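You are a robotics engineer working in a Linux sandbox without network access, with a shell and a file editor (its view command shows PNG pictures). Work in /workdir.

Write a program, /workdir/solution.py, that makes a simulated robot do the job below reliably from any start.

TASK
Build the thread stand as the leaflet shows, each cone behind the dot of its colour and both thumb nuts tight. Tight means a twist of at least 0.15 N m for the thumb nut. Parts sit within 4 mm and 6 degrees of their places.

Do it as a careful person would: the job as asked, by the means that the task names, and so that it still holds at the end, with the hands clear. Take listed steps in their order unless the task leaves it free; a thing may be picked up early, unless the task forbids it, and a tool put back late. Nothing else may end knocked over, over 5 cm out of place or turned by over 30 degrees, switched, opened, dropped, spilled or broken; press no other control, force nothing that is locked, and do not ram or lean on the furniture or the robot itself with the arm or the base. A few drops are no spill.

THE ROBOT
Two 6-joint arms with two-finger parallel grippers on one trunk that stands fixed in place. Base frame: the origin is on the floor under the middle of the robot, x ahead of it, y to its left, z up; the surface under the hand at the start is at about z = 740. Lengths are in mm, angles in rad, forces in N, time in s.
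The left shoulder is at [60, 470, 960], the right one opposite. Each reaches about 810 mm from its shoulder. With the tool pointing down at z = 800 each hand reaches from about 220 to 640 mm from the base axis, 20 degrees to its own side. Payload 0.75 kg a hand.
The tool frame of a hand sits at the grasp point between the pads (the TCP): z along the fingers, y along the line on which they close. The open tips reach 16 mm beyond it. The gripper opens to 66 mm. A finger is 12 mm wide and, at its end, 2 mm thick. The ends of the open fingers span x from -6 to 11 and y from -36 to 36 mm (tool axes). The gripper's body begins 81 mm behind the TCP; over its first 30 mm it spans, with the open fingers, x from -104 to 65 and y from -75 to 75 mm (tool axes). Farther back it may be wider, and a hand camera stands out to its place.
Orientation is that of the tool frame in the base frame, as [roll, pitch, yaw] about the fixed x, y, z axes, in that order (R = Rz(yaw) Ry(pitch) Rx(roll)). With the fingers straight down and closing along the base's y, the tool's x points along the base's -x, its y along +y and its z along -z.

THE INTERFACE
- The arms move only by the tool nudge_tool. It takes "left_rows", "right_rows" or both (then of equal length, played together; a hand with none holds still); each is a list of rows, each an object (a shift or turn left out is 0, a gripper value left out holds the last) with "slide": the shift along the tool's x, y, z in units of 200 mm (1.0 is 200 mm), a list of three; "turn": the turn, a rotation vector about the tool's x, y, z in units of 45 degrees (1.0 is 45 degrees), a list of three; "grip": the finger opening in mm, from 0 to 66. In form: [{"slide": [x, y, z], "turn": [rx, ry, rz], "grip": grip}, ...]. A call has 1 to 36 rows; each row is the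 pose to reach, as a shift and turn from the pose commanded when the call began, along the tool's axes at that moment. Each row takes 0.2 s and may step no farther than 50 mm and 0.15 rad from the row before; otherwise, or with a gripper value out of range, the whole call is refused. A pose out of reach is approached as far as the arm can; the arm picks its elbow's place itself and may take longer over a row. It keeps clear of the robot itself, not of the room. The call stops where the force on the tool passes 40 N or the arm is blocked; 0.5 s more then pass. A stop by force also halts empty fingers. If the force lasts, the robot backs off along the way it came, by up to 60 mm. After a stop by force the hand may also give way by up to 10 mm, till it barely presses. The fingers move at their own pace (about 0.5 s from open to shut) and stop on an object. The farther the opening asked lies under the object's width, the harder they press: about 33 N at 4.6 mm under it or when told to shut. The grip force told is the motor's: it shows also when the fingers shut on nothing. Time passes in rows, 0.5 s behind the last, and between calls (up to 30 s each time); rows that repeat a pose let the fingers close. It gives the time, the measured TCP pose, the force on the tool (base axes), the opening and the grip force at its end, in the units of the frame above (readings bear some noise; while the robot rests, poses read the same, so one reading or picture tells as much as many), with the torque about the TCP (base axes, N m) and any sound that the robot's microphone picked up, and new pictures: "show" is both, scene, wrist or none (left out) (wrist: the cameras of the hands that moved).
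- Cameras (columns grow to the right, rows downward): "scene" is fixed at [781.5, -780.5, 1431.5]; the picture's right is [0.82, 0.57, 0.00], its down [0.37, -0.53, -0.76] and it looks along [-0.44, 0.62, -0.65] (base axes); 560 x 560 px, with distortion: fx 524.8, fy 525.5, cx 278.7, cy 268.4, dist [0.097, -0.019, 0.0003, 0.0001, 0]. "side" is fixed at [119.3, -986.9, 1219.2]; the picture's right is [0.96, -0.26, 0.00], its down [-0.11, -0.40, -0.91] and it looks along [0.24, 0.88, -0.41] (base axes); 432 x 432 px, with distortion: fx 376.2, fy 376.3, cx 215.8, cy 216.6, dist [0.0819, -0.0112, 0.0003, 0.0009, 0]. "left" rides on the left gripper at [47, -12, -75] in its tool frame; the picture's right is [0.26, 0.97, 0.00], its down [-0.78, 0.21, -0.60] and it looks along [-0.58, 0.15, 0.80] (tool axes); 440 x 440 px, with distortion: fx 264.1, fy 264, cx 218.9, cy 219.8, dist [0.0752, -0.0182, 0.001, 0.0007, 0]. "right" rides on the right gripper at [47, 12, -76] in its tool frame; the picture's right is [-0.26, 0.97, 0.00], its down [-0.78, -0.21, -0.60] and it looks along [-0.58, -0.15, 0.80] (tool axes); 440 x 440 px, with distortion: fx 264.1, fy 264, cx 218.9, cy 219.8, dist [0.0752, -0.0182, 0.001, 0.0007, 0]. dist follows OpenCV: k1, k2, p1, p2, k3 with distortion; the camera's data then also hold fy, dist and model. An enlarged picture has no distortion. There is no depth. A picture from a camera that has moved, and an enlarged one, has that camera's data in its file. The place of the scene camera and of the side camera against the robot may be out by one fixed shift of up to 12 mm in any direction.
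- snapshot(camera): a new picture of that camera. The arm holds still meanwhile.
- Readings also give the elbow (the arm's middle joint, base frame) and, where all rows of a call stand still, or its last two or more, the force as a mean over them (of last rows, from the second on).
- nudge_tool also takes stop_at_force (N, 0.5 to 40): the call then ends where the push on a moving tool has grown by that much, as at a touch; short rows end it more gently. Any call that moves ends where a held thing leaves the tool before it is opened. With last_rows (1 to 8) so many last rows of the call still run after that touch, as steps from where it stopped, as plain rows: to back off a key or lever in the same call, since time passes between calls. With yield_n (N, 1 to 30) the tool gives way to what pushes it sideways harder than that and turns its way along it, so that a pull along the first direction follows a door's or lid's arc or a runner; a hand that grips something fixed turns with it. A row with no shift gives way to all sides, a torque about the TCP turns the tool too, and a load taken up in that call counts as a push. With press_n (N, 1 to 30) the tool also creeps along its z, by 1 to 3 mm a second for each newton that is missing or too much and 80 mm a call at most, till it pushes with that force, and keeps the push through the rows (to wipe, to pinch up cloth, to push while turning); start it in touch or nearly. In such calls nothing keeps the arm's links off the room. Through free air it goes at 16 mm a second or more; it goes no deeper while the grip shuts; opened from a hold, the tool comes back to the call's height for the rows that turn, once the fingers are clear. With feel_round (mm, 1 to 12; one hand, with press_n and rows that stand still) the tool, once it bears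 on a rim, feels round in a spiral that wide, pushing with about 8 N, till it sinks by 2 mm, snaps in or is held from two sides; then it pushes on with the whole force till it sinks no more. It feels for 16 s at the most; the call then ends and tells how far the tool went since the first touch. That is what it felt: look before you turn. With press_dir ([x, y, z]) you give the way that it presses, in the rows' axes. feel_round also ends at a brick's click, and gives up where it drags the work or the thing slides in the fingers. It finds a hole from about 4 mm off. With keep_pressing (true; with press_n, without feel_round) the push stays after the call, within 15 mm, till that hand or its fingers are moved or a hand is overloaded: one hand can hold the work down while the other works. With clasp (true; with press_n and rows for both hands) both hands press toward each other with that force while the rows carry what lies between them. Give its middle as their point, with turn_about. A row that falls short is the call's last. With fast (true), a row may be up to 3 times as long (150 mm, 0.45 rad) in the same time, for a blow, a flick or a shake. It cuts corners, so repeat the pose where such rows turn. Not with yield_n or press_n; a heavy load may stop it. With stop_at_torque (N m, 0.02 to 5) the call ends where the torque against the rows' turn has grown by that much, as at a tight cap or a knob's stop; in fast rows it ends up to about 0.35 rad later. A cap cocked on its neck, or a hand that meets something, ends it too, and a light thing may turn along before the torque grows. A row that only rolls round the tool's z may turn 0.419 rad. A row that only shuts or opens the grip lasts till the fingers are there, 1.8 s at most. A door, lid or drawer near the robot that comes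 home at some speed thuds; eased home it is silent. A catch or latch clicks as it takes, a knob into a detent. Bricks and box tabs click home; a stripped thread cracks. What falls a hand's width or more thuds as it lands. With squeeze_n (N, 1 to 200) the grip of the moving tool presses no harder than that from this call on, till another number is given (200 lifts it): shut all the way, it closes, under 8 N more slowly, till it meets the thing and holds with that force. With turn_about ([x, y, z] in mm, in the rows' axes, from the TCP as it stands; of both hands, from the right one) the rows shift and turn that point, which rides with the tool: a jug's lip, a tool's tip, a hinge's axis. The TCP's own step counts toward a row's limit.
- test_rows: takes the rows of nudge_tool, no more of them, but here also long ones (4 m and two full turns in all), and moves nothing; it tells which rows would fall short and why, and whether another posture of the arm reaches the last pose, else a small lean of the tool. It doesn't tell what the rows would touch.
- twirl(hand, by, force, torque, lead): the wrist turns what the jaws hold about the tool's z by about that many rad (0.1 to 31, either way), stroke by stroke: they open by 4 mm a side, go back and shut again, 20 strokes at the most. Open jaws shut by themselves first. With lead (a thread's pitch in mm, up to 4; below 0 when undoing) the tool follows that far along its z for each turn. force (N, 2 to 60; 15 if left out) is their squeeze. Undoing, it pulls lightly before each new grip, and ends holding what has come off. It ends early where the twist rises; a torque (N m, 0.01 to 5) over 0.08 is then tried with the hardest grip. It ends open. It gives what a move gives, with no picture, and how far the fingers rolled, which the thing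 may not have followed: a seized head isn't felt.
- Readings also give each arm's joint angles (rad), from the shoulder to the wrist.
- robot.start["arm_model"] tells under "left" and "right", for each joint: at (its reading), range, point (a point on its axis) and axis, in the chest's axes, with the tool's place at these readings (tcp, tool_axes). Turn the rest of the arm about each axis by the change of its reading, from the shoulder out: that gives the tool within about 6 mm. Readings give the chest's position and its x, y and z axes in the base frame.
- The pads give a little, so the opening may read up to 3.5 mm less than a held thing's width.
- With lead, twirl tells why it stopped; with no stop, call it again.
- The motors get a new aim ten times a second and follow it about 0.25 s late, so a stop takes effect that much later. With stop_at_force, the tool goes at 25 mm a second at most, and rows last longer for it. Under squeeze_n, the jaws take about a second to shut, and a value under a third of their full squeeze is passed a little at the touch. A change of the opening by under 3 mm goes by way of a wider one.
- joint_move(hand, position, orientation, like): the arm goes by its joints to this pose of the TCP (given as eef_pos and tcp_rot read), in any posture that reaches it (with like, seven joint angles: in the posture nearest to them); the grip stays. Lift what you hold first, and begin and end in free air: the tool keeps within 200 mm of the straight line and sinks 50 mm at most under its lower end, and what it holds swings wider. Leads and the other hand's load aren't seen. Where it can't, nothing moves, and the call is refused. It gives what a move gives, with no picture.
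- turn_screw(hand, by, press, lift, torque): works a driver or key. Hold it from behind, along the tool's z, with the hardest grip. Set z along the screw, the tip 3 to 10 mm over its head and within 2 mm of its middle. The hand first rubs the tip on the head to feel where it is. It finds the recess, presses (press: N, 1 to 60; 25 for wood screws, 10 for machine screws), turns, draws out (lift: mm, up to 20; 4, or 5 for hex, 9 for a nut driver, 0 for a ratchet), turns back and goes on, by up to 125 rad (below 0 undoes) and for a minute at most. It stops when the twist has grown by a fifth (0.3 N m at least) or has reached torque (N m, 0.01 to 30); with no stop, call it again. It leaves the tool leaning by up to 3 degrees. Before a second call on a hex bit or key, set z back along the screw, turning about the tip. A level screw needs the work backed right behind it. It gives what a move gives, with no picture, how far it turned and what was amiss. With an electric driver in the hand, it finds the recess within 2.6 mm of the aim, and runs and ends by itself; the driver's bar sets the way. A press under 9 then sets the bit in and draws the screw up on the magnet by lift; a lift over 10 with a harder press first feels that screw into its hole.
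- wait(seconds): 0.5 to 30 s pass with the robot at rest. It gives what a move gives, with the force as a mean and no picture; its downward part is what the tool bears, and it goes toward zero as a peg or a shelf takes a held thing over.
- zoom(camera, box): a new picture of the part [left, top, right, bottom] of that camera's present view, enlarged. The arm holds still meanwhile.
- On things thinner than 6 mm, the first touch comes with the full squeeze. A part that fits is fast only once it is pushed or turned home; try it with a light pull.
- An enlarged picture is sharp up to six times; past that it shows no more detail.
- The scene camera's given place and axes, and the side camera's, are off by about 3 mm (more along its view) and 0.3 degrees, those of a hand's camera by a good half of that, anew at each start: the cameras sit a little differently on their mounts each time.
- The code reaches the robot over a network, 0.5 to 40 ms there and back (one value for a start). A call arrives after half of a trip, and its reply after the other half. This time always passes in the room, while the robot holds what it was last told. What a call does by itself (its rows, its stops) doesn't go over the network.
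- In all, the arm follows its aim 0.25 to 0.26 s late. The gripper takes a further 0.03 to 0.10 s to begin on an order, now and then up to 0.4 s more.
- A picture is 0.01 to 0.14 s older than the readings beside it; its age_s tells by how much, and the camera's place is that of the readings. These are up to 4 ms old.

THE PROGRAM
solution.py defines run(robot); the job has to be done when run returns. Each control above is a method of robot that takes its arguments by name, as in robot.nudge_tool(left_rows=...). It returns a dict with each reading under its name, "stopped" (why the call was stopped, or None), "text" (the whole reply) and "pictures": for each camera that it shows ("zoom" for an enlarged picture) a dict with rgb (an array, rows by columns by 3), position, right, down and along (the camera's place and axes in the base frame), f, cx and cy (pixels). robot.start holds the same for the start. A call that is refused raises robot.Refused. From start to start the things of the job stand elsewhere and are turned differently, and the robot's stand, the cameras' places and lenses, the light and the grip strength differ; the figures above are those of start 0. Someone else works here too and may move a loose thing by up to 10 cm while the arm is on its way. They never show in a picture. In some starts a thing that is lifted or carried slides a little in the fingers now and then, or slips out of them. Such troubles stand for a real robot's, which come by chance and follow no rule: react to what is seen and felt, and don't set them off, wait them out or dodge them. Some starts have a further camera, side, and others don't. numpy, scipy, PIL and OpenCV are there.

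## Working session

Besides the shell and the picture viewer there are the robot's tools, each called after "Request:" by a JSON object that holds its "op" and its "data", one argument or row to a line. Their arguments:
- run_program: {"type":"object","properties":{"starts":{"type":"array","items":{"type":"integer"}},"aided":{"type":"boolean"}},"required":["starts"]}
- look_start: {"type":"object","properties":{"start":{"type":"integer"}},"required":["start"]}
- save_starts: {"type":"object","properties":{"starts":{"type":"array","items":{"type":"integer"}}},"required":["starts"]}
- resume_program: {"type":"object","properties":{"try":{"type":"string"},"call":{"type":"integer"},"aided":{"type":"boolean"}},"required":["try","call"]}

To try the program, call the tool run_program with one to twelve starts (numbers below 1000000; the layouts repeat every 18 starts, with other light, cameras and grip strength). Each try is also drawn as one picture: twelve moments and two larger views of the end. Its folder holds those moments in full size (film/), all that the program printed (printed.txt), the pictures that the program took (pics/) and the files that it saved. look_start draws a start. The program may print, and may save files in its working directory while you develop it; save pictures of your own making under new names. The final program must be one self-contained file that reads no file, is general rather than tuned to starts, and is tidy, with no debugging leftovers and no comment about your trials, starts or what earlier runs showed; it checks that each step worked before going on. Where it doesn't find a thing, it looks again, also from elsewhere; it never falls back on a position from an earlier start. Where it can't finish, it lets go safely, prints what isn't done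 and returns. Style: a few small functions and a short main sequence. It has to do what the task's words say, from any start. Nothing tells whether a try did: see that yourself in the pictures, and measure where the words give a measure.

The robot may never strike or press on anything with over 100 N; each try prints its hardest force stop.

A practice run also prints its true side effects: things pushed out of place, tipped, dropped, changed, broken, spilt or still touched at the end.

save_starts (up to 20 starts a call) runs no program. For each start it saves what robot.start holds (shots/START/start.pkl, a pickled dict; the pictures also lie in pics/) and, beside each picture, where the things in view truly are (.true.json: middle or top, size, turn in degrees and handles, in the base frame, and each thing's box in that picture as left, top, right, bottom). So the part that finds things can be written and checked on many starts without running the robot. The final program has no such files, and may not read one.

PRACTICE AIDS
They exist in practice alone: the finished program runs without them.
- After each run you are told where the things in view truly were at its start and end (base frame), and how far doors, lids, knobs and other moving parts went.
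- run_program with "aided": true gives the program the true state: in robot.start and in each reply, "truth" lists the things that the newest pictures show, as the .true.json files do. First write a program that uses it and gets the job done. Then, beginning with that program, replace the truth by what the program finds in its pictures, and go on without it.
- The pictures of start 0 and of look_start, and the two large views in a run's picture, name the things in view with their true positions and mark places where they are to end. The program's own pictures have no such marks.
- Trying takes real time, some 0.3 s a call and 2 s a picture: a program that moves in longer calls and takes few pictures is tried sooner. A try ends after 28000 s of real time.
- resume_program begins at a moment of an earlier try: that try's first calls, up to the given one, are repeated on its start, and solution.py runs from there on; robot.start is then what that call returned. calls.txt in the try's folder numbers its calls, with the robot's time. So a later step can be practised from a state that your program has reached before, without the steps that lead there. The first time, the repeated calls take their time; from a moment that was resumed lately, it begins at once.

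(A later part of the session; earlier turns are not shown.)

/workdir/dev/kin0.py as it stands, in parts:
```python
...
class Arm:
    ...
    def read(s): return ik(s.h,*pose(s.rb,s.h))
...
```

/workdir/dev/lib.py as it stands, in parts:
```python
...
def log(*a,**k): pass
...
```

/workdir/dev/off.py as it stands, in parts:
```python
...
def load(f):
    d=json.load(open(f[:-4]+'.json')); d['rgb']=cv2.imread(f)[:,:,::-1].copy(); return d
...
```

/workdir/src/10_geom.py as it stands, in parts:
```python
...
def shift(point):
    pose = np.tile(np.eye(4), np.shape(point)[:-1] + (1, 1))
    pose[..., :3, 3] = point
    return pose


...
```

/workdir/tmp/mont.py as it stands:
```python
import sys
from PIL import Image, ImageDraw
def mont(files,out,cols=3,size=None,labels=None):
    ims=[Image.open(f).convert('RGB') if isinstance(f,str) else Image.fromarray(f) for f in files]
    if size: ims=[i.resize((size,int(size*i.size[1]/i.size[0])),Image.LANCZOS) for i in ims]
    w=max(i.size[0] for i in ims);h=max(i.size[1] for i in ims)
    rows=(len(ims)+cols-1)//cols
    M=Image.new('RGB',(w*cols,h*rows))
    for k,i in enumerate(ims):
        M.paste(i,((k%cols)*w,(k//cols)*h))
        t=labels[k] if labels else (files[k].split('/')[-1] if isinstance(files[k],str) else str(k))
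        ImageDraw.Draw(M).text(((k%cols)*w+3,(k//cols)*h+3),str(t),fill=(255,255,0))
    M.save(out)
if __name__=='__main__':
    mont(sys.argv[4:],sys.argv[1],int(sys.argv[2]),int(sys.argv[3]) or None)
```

View /workdir/tmp/a.png

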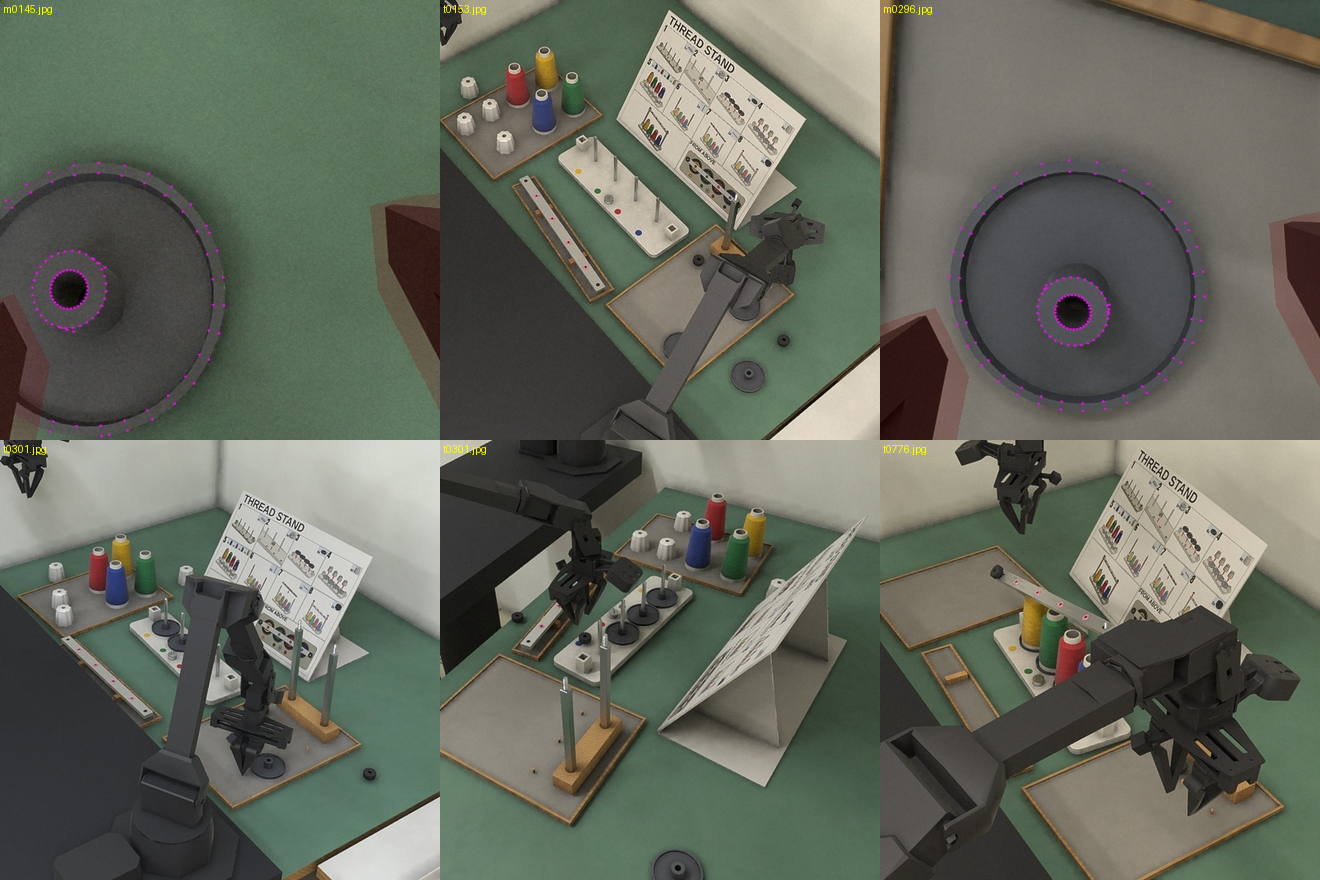

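```bash
cd /workdir && for s in 23 25 28 32 34 35 36 38 39 40 42; do echo "## $s"; sed -n '/seat post/,/seat guide/p' runs/025_start$s/out.txt | grep -v steer | awk '/hold/{h=$0} /socket/{s=$0} /engage/{n++; if(n<=2){sub(/^[0-9]+ [0-9]+s /,"",h); sub(/.*socket /,"",s); printf "\n%s | %s | %s", $0, h, s}} /down|home/{if(n<=2){sub(/^[0-9]+ [0-9]+s /,"");printf " | %s",$0}} /===/{n=0; if(p) {sub(/.*post /,"",p); printf "\n   seated %s",p}} /measure post/{p=$0}'; echo; done | grep . | cut -c1-200
```

```text
## 23
644 658s engage [ 0. -0.2 -11. ] 1.90 -1.50 5.10 | hold [ 31.7 1.3 189.2] [-9.8 -0.3] 11.20 | left 0.90 46 [-0.5 -0.2 -0. ] 0.67 | down 6.65 5.30 -3.10 14.80 | home 1.74 9.76
659 671s engage [ 8.9 -3.9 1. ] 7.20 -4.40 15.90 | hold [ 32.1 3.3 188.5] [-10. -0.9] 11.20 | left 0.86 76 [-0.7 0.2 -0. ] 0.95
   seated left 0.76 105 [ 0.7 -0.6 2.7] 1.40
705 710s engage [-0. -0.7 -7.4] 7.30 8.20 2.80 | hold [ 26.1 -0.2 189.9] [-8.3 0. ] 11.20 | right 0.85 94 [-1.6 -0.1 -0.1] 0.54 | down 6.07 -4.50 -5.10 4.70 | home -1.35 4.63
   seated right 0.80 122 [ 1.9 -0.2 -0. ] 0.46
## 25
586 615s engage [ 0.9 -1. -9.2] 1.90 -1.70 6.00 | hold [ 17.5 1. 190.8] [-6. -0.2] 11.10 | left 0.84 71 [ 0.8 0.9 -0.2] 0.31 | down 4.03 3.90 -3.10 11.40 | home -1.52 2.70
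   seated left 0.77 116 [ 2.9 -0.6 0.1] 0.97
615 643s engage [ 0.4 0.1 -8.3] -0.80 -2.30 0.20 | hold [ 21.7 -0. 189.2] [-7.6 -0. ] 11.10 | right 0.69 64 [-0.5 0.7 -0.1] 0.17 | down 7.29 8.70 8.80 13.20 | home 0.94 3.88
   seated right 0.89 133 [0.1 2.6 0.8] 0.79
## 28
590 603s engage [-0. -0.7 -8.1] 1.50 -0.60 3.10 | hold [ 21.6 -1.3 189.6] [-7.1 0.5] 11.10 | left 0.88 60 [1.6 1. 0. ] 0.68 | down 5.53 3.40 -2.70 11.80 | home 1.47 9.39
602 613s engage [10.1 -2.8 0.8] 5.60 -1.30 17.80 | hold [ 20.7 2.3 188.2] [-6.6 -0.6] 11.10 | left 0.81 87 [0.5 1. 0.1] 1.04
   seated left 0.84 127 [ 4. -0.1 0.2] 1.25
652 660s engage [ -0.4 -0.1 -10.5] 7.00 5.70 1.70 | hold [ 25.3 -1.3 190.2] [-8.1 0.5] 11.10 | right 0.78 75 [ 0. 0.9 -0.2] 0.14 | down 5.28 8.60 8.40 13.90 | home -0.53 5.89
   seated right 0.75 109 [ 1.2 3.9 -2.6] 0.62
## 32
588 632s engage [-0.3 1.7 -9.2] 0.80 -1.80 4.10 | hold [ 46.6 0. 180.7] [-13.9 0.1] 11.20 | left 0.73 22 [ 0.6 -0.7 0. ] 0.63 | down 6.10 4.60 -2.60 13.70 | home 0.28 0.78
   seated left 0.79 121 [-0.5 -2. -0.4] 0.47
618 660s engage [ 0.5 0.4 -8.3] 0.20 1.10 4.00 | hold [ -1.6 0.2 189. ] [ 0.3 -0. ] 11.10 | right 0.81 68 [1.4 1. 0.1] 0.85 | down 6.52 0.20 0.30 10.90 | home 0.10 1.81
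   seated right 0.84 124 [ 1.9 -1.1 -0. ] 0.62
## 34
544 555s engage [ 0.9 0.7 -11.7] 0.70 -1.10 3.70 | hold [ 39.8 0.9 183. ] [-12.3 -0.1] 11.20 | left 0.85 50 [0.5 0.6 0. ] 0.33 | down 5.29 -4.40 4.70 8.30 | home 1.72 11.19
557 566s engage [ 6.3 -4.1 -2.8] 1.60 -1.50 11.50 | hold [ 38.4 2.4 182.3] [-11.8 -0.6] 11.20 | left 0.89 57 [ 1. 0.6 -0.2] 0.88
   seated left 0.83 79 [ 0.5 -1.3 1.9] 1.13
789 755s engage [ 0.2 0.2 -9.9] 2.10 1.80 4.90 | hold [ 0.7 1. 189.2] [-0. -0.3] 11.20 | right 0.77 75 [-1. -0. -0.] 0.64 | down 5.70 6.10 6.00 16.40 | home -3.16 0.74
   seated right 0.79 118 [ 3.1 -1.2 0.4] 0.82
## 35
597 619s engage [-0.4 -0.9 -9.6] 2.60 -1.30 3.90 | hold [ 43. -1.5 186.2] [-14. 0.6] 11.10 | left 0.83 24 [ 0.6 1. -0. ] 1.07 | down 5.30 5.20 -2.20 11.80 | home -0.02 5.57
   seated left 0.76 116 [ 4.4 -1.4 -0.2] 1.29
627 648s engage [ 6.1 5.7 -0.8] 7.10 8.00 15.30 | hold [ 19.6 -1.9 190. ] [-6.6 0.6] 11.10 | right 0.54 60 [-1.1 0.4 -0. ] 0.37
643 662s engage [ 0.8 -0.1 -10.6] -0.40 0.00 4.00 | hold [ 31. 1.8 188.1] [-10. -0.5] 11.10 | right 0.59 61 [-1. 0.5 -0.1] 0.91 | down 5.24 6.60 7.10 12.50 | home 0.90 6.45
   seated right 0.81 123 [ 1.5 0.8 -0.6] 0.43
## 36
542 548s engage [-0.3 -0.5 -9.5] 0.90 0.40 3.70 | hold [ 20.8 -0. 192.6] [-7.3 0.2] 11.10 | left 0.80 71 [0.8 0.4 0.2] 0.15 | down 5.61 6.40 -5.30 13.80 | home 0.76 9.26
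554 559s engage [-0.1 0.6 -7.1] 1.50 -1.30 7.30 | hold [ 24.8 2.4 196.1] [-9.1 -0.4] 11.10 | left 0.72 78 [ 0.7 0.3 -0. ] 0.84 | down 5.02 2.10 -1.10 7.60 | home 5.60 10.39
   seated left 0.84 82 [ 6.2 -0.1 -0.7] 1.52
829 793s engage [ 0.1 -0. -9.2] 0.70 -0.10 3.10 | hold [ -0.9 0.6 189.8] [-0. -0.3] 11.10 | right 0.73 73 [ 0.5 0.2 -0.1] 0.63 | down 4.16 2.80 3.10 12.30 | home -2.62 1.23
   seated right 0.88 130 [ 0. 1.2 -0.6] 0.50
## 38
579 606s engage [-0.8 0.3 -8.6] 1.20 -2.20 4.40 | hold [ 20.2 1.2 191.8] [-6.9 -0.3] 11.20 | left 0.74 65 [ 0. 0.6 -0. ] 0.29 | down 6.07 8.00 -4.80 13.40 | home 1.66 6.70
676 668s engage [ 6.2 -4.4 1.6] 8.30 -4.90 18.30 | hold [ -4.2 0.9 188.3] [ 1.1 -0.2] 11.20 | left 0.84 76 [-0.3 0.5 0. ] 1.00
   seated left 0.80 118 [ 3.1 0.4 -1.1] 0.82
733 719s engage [ 0.2 0.2 -7.3] 14.60 13.40 1.80 | hold [ 0.1 1.3 190.5] [-0.4 -0.4] 11.20 | right 0.67 69 [-0.7 0.5 -0. ] 0.63 | down 5.00 7.90 8.00 14.10 | home -4.56 0.61
   seated right 0.81 115 [-0.1 1.3 -0.4] 0.30
## 39
561 573s engage [ 7.3 -3.7 -0.3] 4.50 -4.10 14.30 | hold [ 21.3 0.1 190. ] [-7.3 0.1] 11.00 | left 0.84 69 [0.8 1.5 0. ] 1.57
577 586s engage [ 0.2 -0.8 -9.9] -0.30 0.30 4.10 | hold [ 24.8 2.1 189.5] [-8.5 -0.5] 11.00 | left 0.69 59 [0.7 0.9 0. ] 0.05 | down 5.06 6.30 -3.60 13.30 | home -0.77 6.59
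   seated left 0.83 127 [5.8 0.6 0.3] 1.77
603 610s engage [ 0.6 -0.4 -9.4] 17.10 15.80 1.80 | hold [ 1.3 -0.6 191.3] [-0.9 0.2] 11.00 | right 0.83 85 [-0.8 0.1 -0. ] 0.60 | down 5.60 5.90 6.50 14.30 | home -3.34 2.73
   seated right 0.79 110 [ 4. -0.5 0.9] 1.07
## 40
525 552s engage [ -0.5 -0.3 -10.1] 1.30 -0.30 3.60 | hold [ 25.9 -2.2 190. ] [-8.4 0.7] 11.10 | left 0.80 59 [0.6 0.7 0.1] 0.73 | down 6.11 4.40 -4.00 12.10 | home -1.01 2.87
   seated left 0.72 110 [3.9 0.6 0.8] 1.31
553 579s engage [-0.7 0.6 -8.2] 14.50 16.30 2.10 | hold [ 23.7 2.6 188.8] [-8. -0.9] 11.10 | right 0.75 74 [ 0. -0.7 0.2] 0.40 | down 4.57 4.60 5.00 11.30 | home -1.74 5.25
   seated right 0.77 120 [ 2.4 -0.1 1.2] 0.93
## 42
626 612s engage [ 0.4 -0.6 -9.6] 0.80 -1.60 4.50 | hold [ 21.8 -1.9 192.5] [-7.8 0.8] 11.20 | left 0.74 57 [ 0.3 0.7 -0.1] 0.51 | down 3.66 4.40 -2.70 9.00 | home -6.79 13.89
639 623s engage [ 3.5 -3.1 -6.9] 5.60 -3.30 9.90 | hold [ 14.6 1.8 198.2] [-6.6 -0. ] 11.20 | left 0.71 75 [-0.2 0.7 -0. ] 0.87 | down 24.68 8.80 -4.00 26.60 | home 25.39 2.75
```

```bash
cd /workdir && grep -v steer runs/025_start34/out.txt | sed -n '/^53[0-9] /,/^57[0-9] /p' | grep -v ' hold ' | cut -c1-110 | head -24; ls runs/025_start34/m05[3-5]*; python3 tmp/mont.py tmp/a.png 3 440 $(ls runs/025_start34/m05[3-5]*.jpg | tail -10 | head -9)
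```

```text
531 538s gap 11.20
532 538s measure post left 0.78 105 [-4.8 13.8 2.4] 7.12
537 549s measure post left 0.77 125 [-2.8 -0.7 -0.4] 1.43
538 549s base left 1.00 11 [ 0.8 -0.7 -0.3 0. 0.1 -0.2]
540 550s measure socket left 0.85 50 [0.5 0.6 0. ] 0.33
544 555s engage [ 0.9 0.7 -11.7] 0.70 -1.10 3.70
545 556s down 5.29 -4.40 4.70 8.30
546 556s measure post left 0.82 107 [6.5 4.2 2.7] 3.60
546 556s home 1.72 11.19
548 558s measure post left 0.80 120 [-7. -2.6 -1.6] 2.77
550 560s measure post left 0.76 112 [1.4 0.3 0.3] 0.55
551 560s base left 0.90 19 [-0. -0.3 -0.9 -0.4 0.7 0.2]
553 561s measure socket left 0.89 57 [ 1. 0.6 -0.2] 0.88
557 566s engage [ 6.3 -4.1 -2.8] 1.60 -1.50 11.50
559 567s measure post left 0.71 114 [-7.4 0.3 0.1] 2.11
561 568s measure post left 0.75 117 [ 0.8 1.3 -0.4] 0.33
562 568s base left 0.67 10 [ 2.5 -0.6 -0.6 0.1 -0.6 -0.4]
564 570s measure socket left 0.79 23 [-0. 0.2 -0. ] 0.42
574 580s engage [ 5. -3.3 -3.1] 2.80 -2.00 10.80
runs/025_start34/m0532.jpg
runs/025_start34/m0537.jpg
runs/025_start34/m0538.jpg
runs/025_start34/m0540.jpg
runs/025_start34/m0546.jpg
runs/025_start34/m0548.jpg
runs/025_start34/m0550.jpg
runs/025_start34/m0551.jpg
runs/025_start34/m0553.jpg
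runs/025_start34/m0559.jpg
```

View /workdir/tmp/a.png

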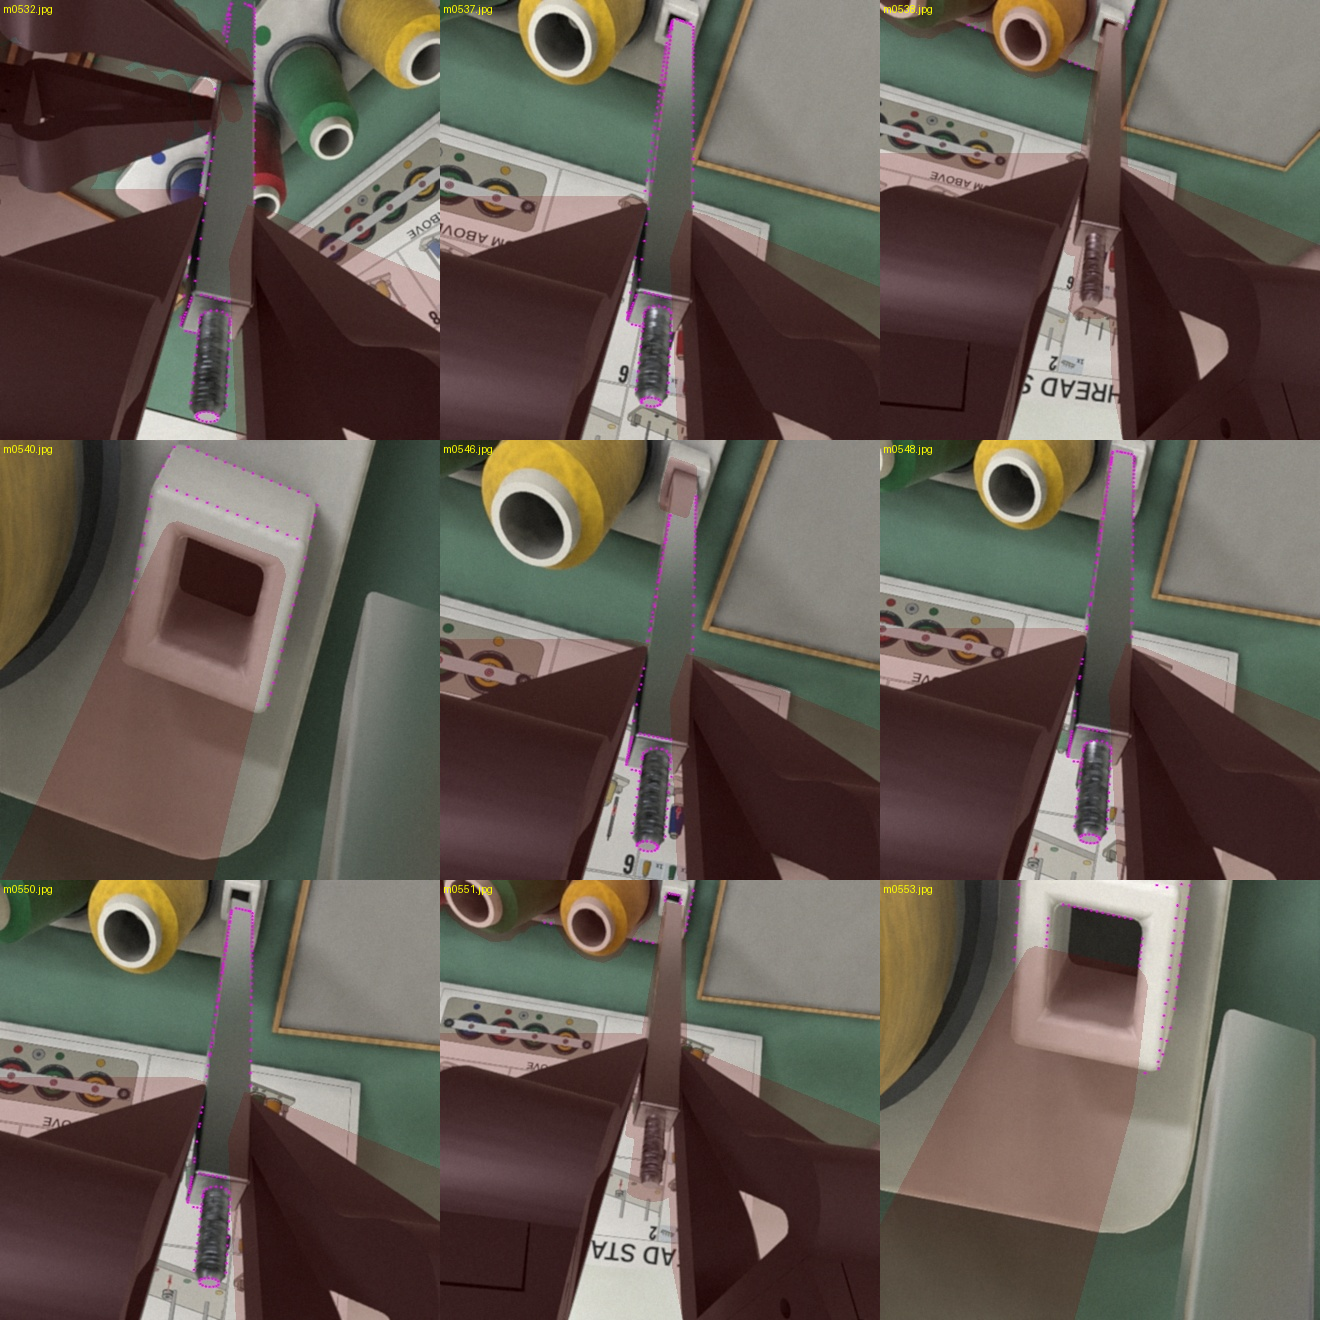

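```bash
cd /workdir && sed -n '/^68[0-9] /,/^776 /p' runs/025_start28/out.txt | grep -v ' hold ' | cut -c1-100 | awk '/steer/{n++; l=$0; next} {if(n) print "  x" n, l; n=0; print}'; python3 tmp/mont.py tmp/a.png 4 330 $(ls runs/025_start28/m0{69,7[0-7]}*.jpg | head -20)
```

```text
680 687s measure guide bar left 0.79 165 [-0.4 0.1 -0.6] 0.84
683 694s measure guide bar right 0.78 181 [-0.4 -0.2 0.1] 0.28
684 694s measure guide bar left 0.79 173 [ 0.2 0.4 -0.4] 0.79
685 694s measure post right 0.68 79 [-2.5 -5.4 0.1] 0.62
686 694s measure post left 0.78 70 [-7.1 0.3 -0.1] 0.47
  x3 689 698s steer [0.2 0. 1.4]
690 700s engage [ -0.2 -0.2 -10.4] 9.80 7.60 2.70
  x3 693 702s steer [-0.4 -0.2 -0.1]
694 704s engage [ 4.3 2.4 -9.3] 2.60 2.30 4.90
695 705s down 9.07 -8.40 -9.50 2.10
696 705s measure guide bar right 0.76 146 [-0.8 -0.1 -4. ] 0.91
697 705s measure guide bar left 0.77 143 [-0.4 -0. 0.1] 0.70
697 705s home 3.37 2.76
700 708s measure guide bar right 0.75 198 [-0.1 -2.5 2.3] 0.79
701 708s measure guide bar left 0.78 203 [1.2 0.3 1.7] 1.17
701 708s === seat thumb nut [-160. 11. 230.]
704 720s measure thumb nut right 0.78 137 [ 1. 0.2 -2.1] 1.73
  x7 711 727s steer [2. 0.5 1.7]
712 728s gap 23.60
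713 728s measure thumb nut right 0.73 99 [-0.8 -0.5 1.6] 1.37
715 730s measure thumb nut right 0.77 103 [-1. 0.3 1. ] 1.86
715 730s relay [ 298. -144. 746.] 8.41
717 737s measure thumb nut right 0.77 99 [ 0.4 0.5 -0.2] 2.79
  x2 719 740s steer [ 0.8 -0.3 -0.2]
722 744s direct 4.08 left -30.00
725 750s measure thumb nut left 0.77 135 [ 5.9 0.9 -1.1] 0.98
  x3 728 753s steer [0. 0.3 0.7]
729 754s gap 23.60
730 754s measure thumb nut left 0.72 86 [ 1.9 -1.1 2.5] 1.17
732 756s measure thumb nut left 0.66 78 [ 0.1 -0.2 0.3] 2.20
734 760s measure thumb nut left 0.64 76 [ 0.1 0. -0.1] 0.90
735 760s base left 1.00 73 [-1.6 0.5 0.1 0.1 0.2 0.1]
737 761s measure stud left 0.00 0 [0. 0. 0.] 0.00
  x4 741 765s steer [ 0. -0.7 1.2]
742 767s engage [-0.4 -0.9 -3.9] 0.90 0.80 10.90
744 768s measure thumb nut left 0.68 84 [ 0.1 -0.2 -0. ] 0.47
746 774s measure thumb nut left 0.60 74 [-0.2 0.3 -0.6] 2.68
747 774s base left 1.00 75 [ 1.7 1.3 -0.8 0.4 -0.3 0.1]
749 776s measure stud left 0.00 0 [0. 0. 0.] 0.00
  x4 753 780s steer [0.3 0.7 0.9]
754 781s engage [-0.6 -0.2 -5. ] -0.30 -1.40 8.50
755 782s down 6.60 -4.60 3.10 7.70
756 782s measure thumb nut left 0.60 73 [ 0. 0.3 -0.3] 1.36
756 782s home 0.25 0.74
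760 786s measure thumb nut left 0.75 126 [-4.3 -4.5 1.8] 2.11
762 789s measure thumb nut left 0.60 107 [-0.7 1. -2.3] 3.08
  x3 765 794s steer [ 0.5 0.4 -1.3]
768 797s measure thumb nut left 0.64 114 [ 1.5 -0.4 -0.5] 6.12
  x3 771 800s steer [ 0.6 -0.4 -0.8]
773 806s stroke 0.04 2.79 24.00 33.00 None
776 810s measure thumb nut left 0.18 28 [-2.4 -4. -2.4] 6.60
```

View /workdir/tmp/a.png

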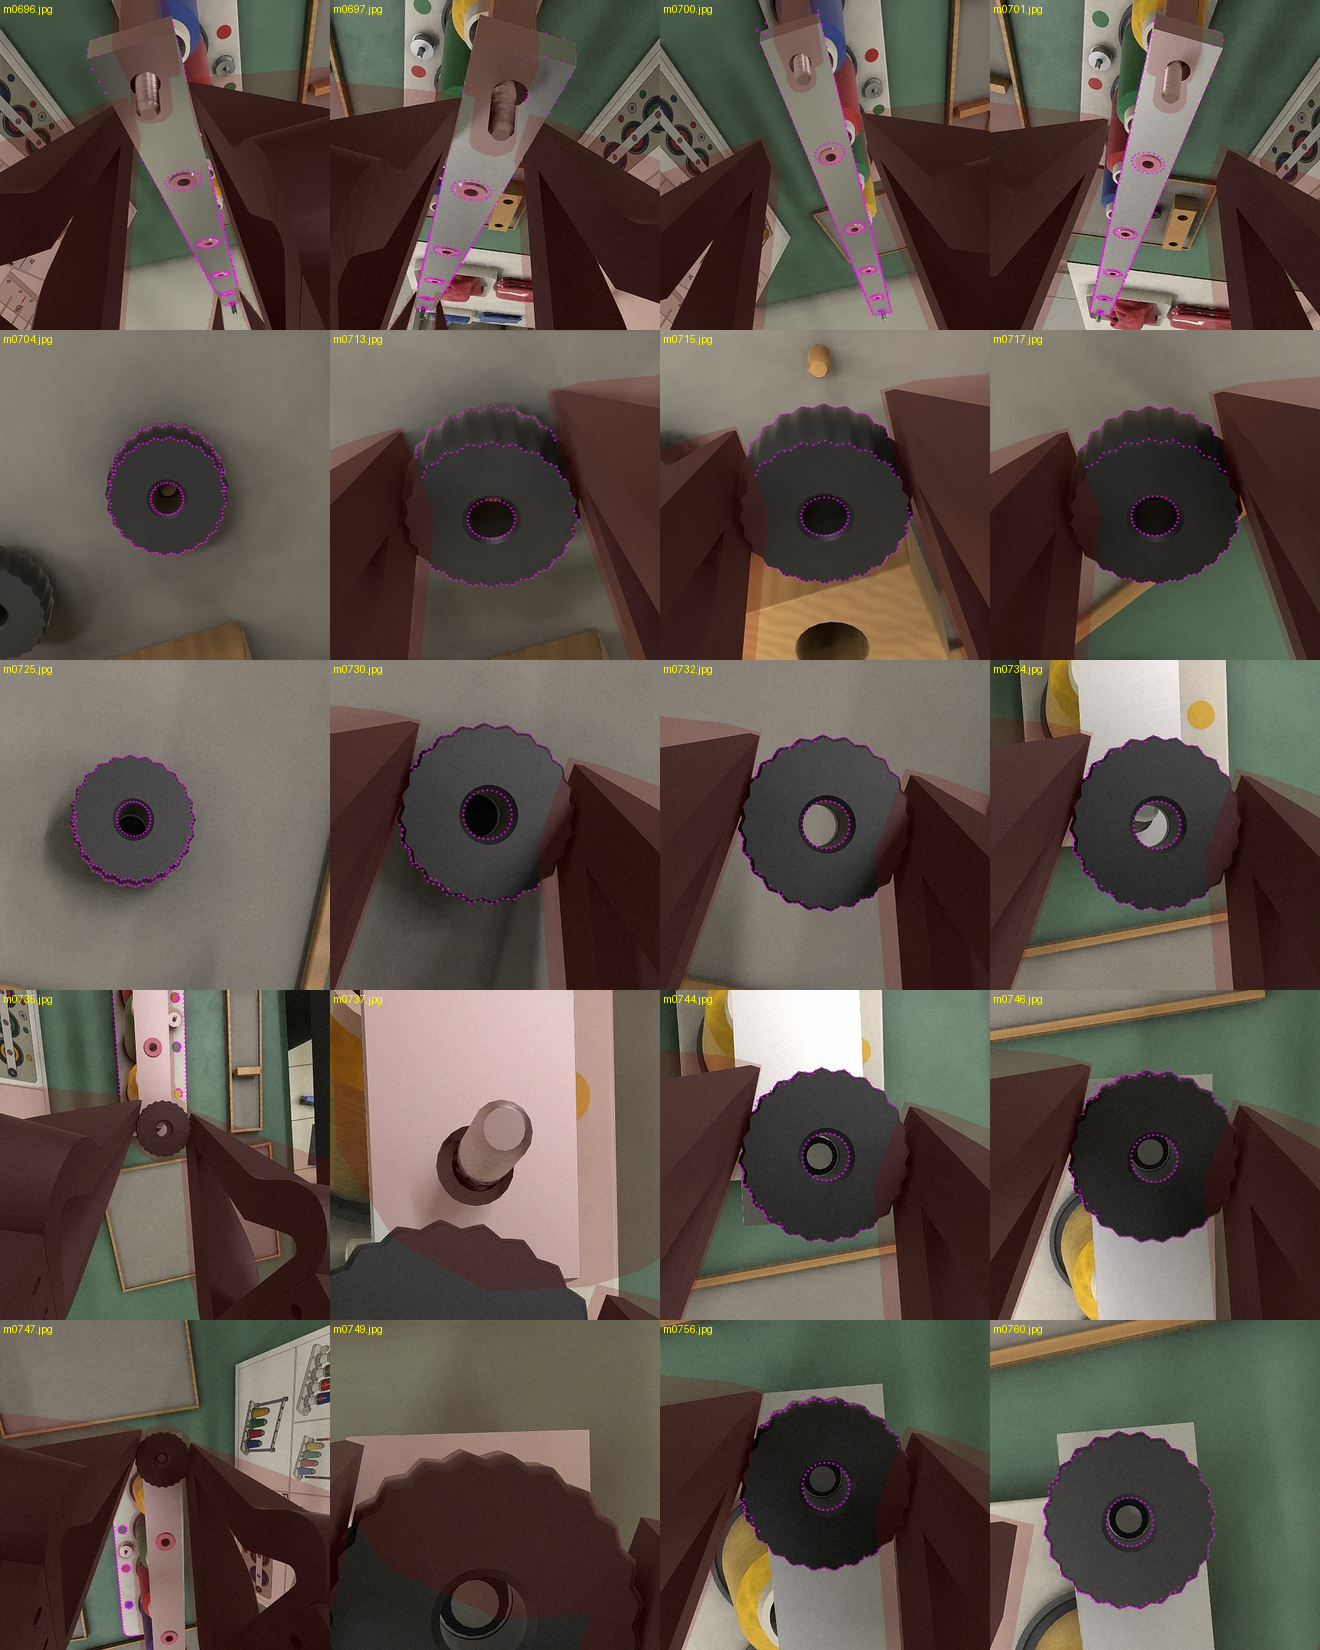

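```bash
cd /workdir && cat > tmp/calls.py <<'EOF'
exec(open('dev/lib.py').read())
L=pickle.load(open('runs/%s/log.pkl'%sys.argv[1],'rb')); s=sys.argv[2]
for i in range(int(sys.argv[3]),int(sys.argv[4])+1):
    n,k,r,_=L[i]
    if n=='zoom': print(i,'zoom'); continue
    T=shift(r[s+'_eef_pos']); T[:3,:3]=Rotation.from_euler('xyz',r[s+'_tcp_rot']).as_matrix()
    extra=[l for l in r['text'].split('\n') if ': [' not in l and not l.startswith(('t:','left_','right_','chest'))]
    print(i,n[:5],len(k.get(s+'_rows',[])),'%.1f'%r['t'],r[s+'_eef_pos'],np.round(r[s+'_joint angles'],2),r[s+'_wrist_force'],r[s+'_finger_gap'],' '.join(extra)[:int(sys.argv[5]) if len(sys.argv)>5 else 90])
EOF
python3 tmp/calls.py 025_start28 left 761 776; grep -v proof runs/025_start25/out.txt | sed -n '/^8[3-9][0-9] /,/^887 /p' | head -36 | cut -c1-100;  python3 tmp/calls.py 025_start25 right 866 886 | grep -v 'nudge 3 '
```

```text
761 nudge 7 789.0 [458.0, 243.3, 1044.1] [ 0.52  0.33  0.    1.18 -0.01  1.61 -0.04] [14.6, -9.8, 4.1] 66.0 
762 zoom
763 nudge 7 792.0 [456.1, 239.6, 1015.2] [ 0.54  0.35  0.    1.24 -0.03  1.55  0.22] [4.3, -2.7, 4.3] 36.0 
764 nudge 2 793.0 [458.5, 241.2, 1020.6] [ 0.53  0.35  0.    1.23 -0.03  1.56  0.22] [1.5, -0.9, -6.0] 36.0 
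765 nudge 4 794.3 [458.2, 243.0, 990.9] [ 0.53  0.35  0.    1.33 -0.03  1.46  0.22] [1.2, -0.5, 4.5] 36.0 
766 nudge 1 795.0 [458.2, 243.0, 990.7] [ 0.53  0.35  0.    1.33 -0.03  1.46  0.22] [1.7, -1.1, 4.8] 36.0 
767 nudge 8 797.2 [457.3, 242.9, 991.4] [ 0.53  0.35  0.    1.32 -0.03  1.46  2.83] [-6.9, 2.9, -4.4] 36.0 
768 zoom
769 nudge 2 798.7 [462.5, 244.9, 990.1] [0.5  0.36 0.   1.31 0.02 1.47 2.8 ] [-11.6, 6.0, -3.5] 36.0 
770 nudge 2 799.6 [458.9, 243.3, 990.6] [0.51 0.36 0.   1.31 0.03 1.48 2.79] [1.3, -0.3, -2.5] 36.0 
771 nudge 2 800.5 [460.4, 243.8, 990.3] [0.51 0.36 0.   1.31 0.02 1.47 2.8 ] [-3.9, 2.3, 1.8] 36.0 
772 nudge 1 801.5 [460.3, 243.8, 990.2] [0.51 0.36 0.   1.31 0.02 1.47 2.8 ] [-2.7, 1.9, 1.8] 24.1 
773 nudge 16 806.0 [460.8, 245.7, 986.6] [ 0.5   0.36  0.    1.32  0.02  1.47 -2.79] [-1.3, 0.9, -0.2] 24.0 
774 nudge 1 806.9 [460.5, 244.8, 986.4] [ 0.5   0.36  0.    1.31  0.02  1.47 -2.8 ] [-3.6, 2.3, -1.4] 36.0 
775 nudge 15 810.5 [459.9, 243.8, 987.5] [0.51 0.36 0.   1.31 0.02 1.47 2.84] [0.0, -0.1, -2.2] 36.0 
776 zoom
831 926s measure thumb nut right 0.67 121 [ 0.2 0.7 -0.6] 1.85
832 928s steer [0.5 0.3 1.7]
833 929s steer [-0.2 1.4 1.7]
834 930s steer [-1.1 -0.9 -2.8]
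835 930s steer [-0.6 -0.4 -2.1]
836 931s steer [-0.1 0.2 1.8]
837 932s steer [ 0.1 0.4 -2. ]
837 932s nut z 4.19
839 937s stroke 0.04 2.78 23.20 33.30 None
842 942s measure thumb nut right 0.64 116 [-0.4 -1. -1. ] 1.86
843 943s steer [ 1.1 -0.3 -0.4]
843 943s nut z 3.17
845 948s stroke 0.01 2.77 23.80 33.30 None
848 952s measure thumb nut right 0.68 122 [-0.1 0.2 -1.1] 1.88
849 954s steer [-0.1 0.2 2.1]
850 954s steer [0.3 0.7 3.4]
851 955s steer [ 0.2 0.5 -0.6]
851 955s nut z 2.03
853 960s stroke 0.01 2.78 23.20 33.30 None
856 965s measure thumb nut right 0.66 117 [ 0.2 -0.7 -0.8] 2.04
857 966s steer [ 0.2 -0.8 -2.8]
858 967s steer [0.2 0.9 2.6]
859 968s steer [-0.8 0.1 -1.4]
860 969s steer [-0. 0.2 -3. ]
861 970s steer [0.3 0.1 1.4]
861 970s nut z 1.27
863 974s stroke -0.34 1.85 23.20 33.00 stopped in row 14 (right hand): the torque grew by the amount
866 978s measure thumb nut right 0.66 84 [-14. -1.5 0.4] 1.66
867 980s steer [-10.4 5.2 4.3]
868 981s steer [-8.3 4.9 3.9]
869 982s steer [-6.5 4.2 3.8]
870 983s steer [-3.1 3.4 3.7]
871 984s steer [-1.1 2.9 3.1]
872 984s steer [-0.8 2.1 1.9]
872 984s nut z 1.68
886 1003s stroke 0.01 3.05 0.00 25.80 None
866 zoom
868 nudge 2 980.7 [415.7, -69.1, 982.4] [ 0.83  0.68  0.    0.79  0.04  1.66 -2.81] [14.4, 11.8, -0.4] 35.4 
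869 nudge 2 981.7 [413.7, -68.7, 982.6] [ 0.83  0.68  0.    0.8   0.04  1.66 -2.8 ] [4.2, 0.0, 5.4] 35.1 
870 nudge 2 982.6 [410.6, -67.6, 982.9] [ 0.84  0.69  0.    0.79  0.04  1.67 -2.8 ] [0.7, -5.4, 2.1] 35.1 
871 nudge 2 983.5 [408.6, -67.1, 983.5] [ 0.84  0.69  0.    0.79  0.04  1.68 -2.8 ] [8.3, 3.2, -2.3] 35.1 
872 nudge 2 984.5 [408.4, -66.4, 984.8] [ 0.84  0.69  0.    0.78  0.04  1.68 -2.8 ] [7.9, 3.2, -3.3] 34.8 
874 nudge 1 986.5 [396.6, -53.1, 987.5] [ 0.87  0.68  0.    0.78  0.06  1.67 -2.71] [2.1, 0.3, -7.4] 0.0 
885 nudge 1 998.5 [399.6, -55.9, 989.7] [ 0.86  0.68  0.    0.78  0.05  1.67 -2.47] [8.5, 7.0, -2.4] 0.0 
886 nudge 16 1002.6 [416.6, -81.6, 992.1] [0.81 0.67 0.   0.79 0.04 1.7  3.05] [2.0, -9.2, 6.5] 0.0 right hand out of reach, approached as far as the arm can: row 14 (row 14: joint 6 at its 
```

```bash
cd /workdir; python3 tmp/calls.py 025_start25 right 861 867 300; for s in 23 32 35 39; do grep -v -e proof -e steer runs/025_start$s/out.txt | grep -B6 'row 1 steps' | cut -c1-110; done
```

```text
861 nudge 2 969.9 [421.7, -63.1, 984.5] [ 0.83  0.75  0.    0.67  0.04  1.72 -2.82] [4.3, 4.2, 4.4] 35.1 
862 nudge 1 970.8 [421.7, -63.0, 984.3] [ 0.83  0.76  0.    0.66  0.04  1.73 -2.82] [-13.3, -15.8, -0.3] 23.2 
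863 nudge 16 974.0 [421.8, -61.6, 983.5] [0.83 0.75 0.   0.66 0.04 1.72 1.85] [12.9, 15.4, 10.3] 23.2 stopped in row 14 (right hand): the torque grew by the amount asked; the commanded pose is now the measured one
864 nudge 1 974.9 [421.7, -61.7, 983.3] [0.83 0.75 0.   0.67 0.04 1.72 1.82] [7.0, 8.4, 3.2] 35.1 
865 nudge 13 978.0 [432.7, -69.0, 979.0] [ 0.81  0.75  0.    0.68  0.03  1.7  -2.84] [-1.0, -3.5, -2.6] 35.4 
866 zoom
867 nudge 3 979.8 [417.8, -69.4, 982.0] [ 0.83  0.69  0.    0.79  0.03  1.66 -2.82] [20.4, 20.7, 7.3] 35.4 
939 1036s measure thumb nut right 0.63 113 [-0.1 1. -1.4] 1.54
944 1041s nut z 0.92
946 1046s stroke -0.32 2.20 23.10 32.70 stopped in row 14 (right hand): the torque grew by the amount asked; t
949 1050s measure thumb nut right 0.47 58 [-9.1 -0.6 5.4] 3.38
955 1056s nut z 6.31
969 1074s stroke 0.02 3.06 0.00 24.70 None
970 1075s TROUBLE row 1 steps farther than a row can; nothing moved @persist>tighten>wind_back>follow>send>f>c
868 994s measure thumb nut right 0.61 110 [-0.2 0.9 -0.9] 1.89
870 996s nut z 0.73
872 1001s stroke -0.26 1.96 23.10 33.00 stopped in row 14 (right hand): the torque grew by the amount asked; t
875 1005s measure thumb nut right 0.64 82 [-14.7 -2.4 0.6] 1.35
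881 1011s nut z 1.33
895 1029s stroke 0.02 3.06 0.00 23.40 None
896 1030s TROUBLE row 1 steps farther than a row can; nothing moved @persist>tighten>wind_back>follow>send>f>c
881 987s measure thumb nut right 0.64 115 [-0.6 -0. -1.2] 1.99
882 989s nut z 0.56
884 993s stroke -0.25 2.07 23.30 32.60 stopped in row 14 (right hand): the torque grew by the amount asked; th
887 997s measure thumb nut right 0.66 61 [-7.6 -1.5 2.4] 4.49
892 1002s nut z 2.93
906 1021s stroke 0.05 3.06 0.00 25.80 None
907 1022s TROUBLE row 1 steps farther than a row can; nothing moved @persist>tighten>wind_back>follow>send>f>c
850 937s measure thumb nut right 0.61 111 [-0.1 1. -1.2] 1.86
853 940s nut z 1.35
855 944s stroke -0.39 2.02 23.50 33.20 stopped in row 14 (right hand): the torque grew by the amount asked; th
858 948s measure thumb nut right 0.65 86 [-11.2 -2.8 0.4] 1.27
864 955s nut z 1.72
878 972s stroke 0.08 3.06 0.00 24.00 None
879 973s TROUBLE row 1 steps farther than a row can; nothing moved @persist>tighten>wind_back>follow>send>f>ca
```

```bash
cd /workdir && python3 tmp/mont.py tmp/a.png 3 400 runs/025_start28/m0762.jpg runs/025_start28/m0768.jpg runs/025_start28/m0776.jpg runs/025_start25/m0856.jpg runs/025_start25/m0866.jpg runs/025_start25/t0887.jpg
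```

```text
(no output)
```

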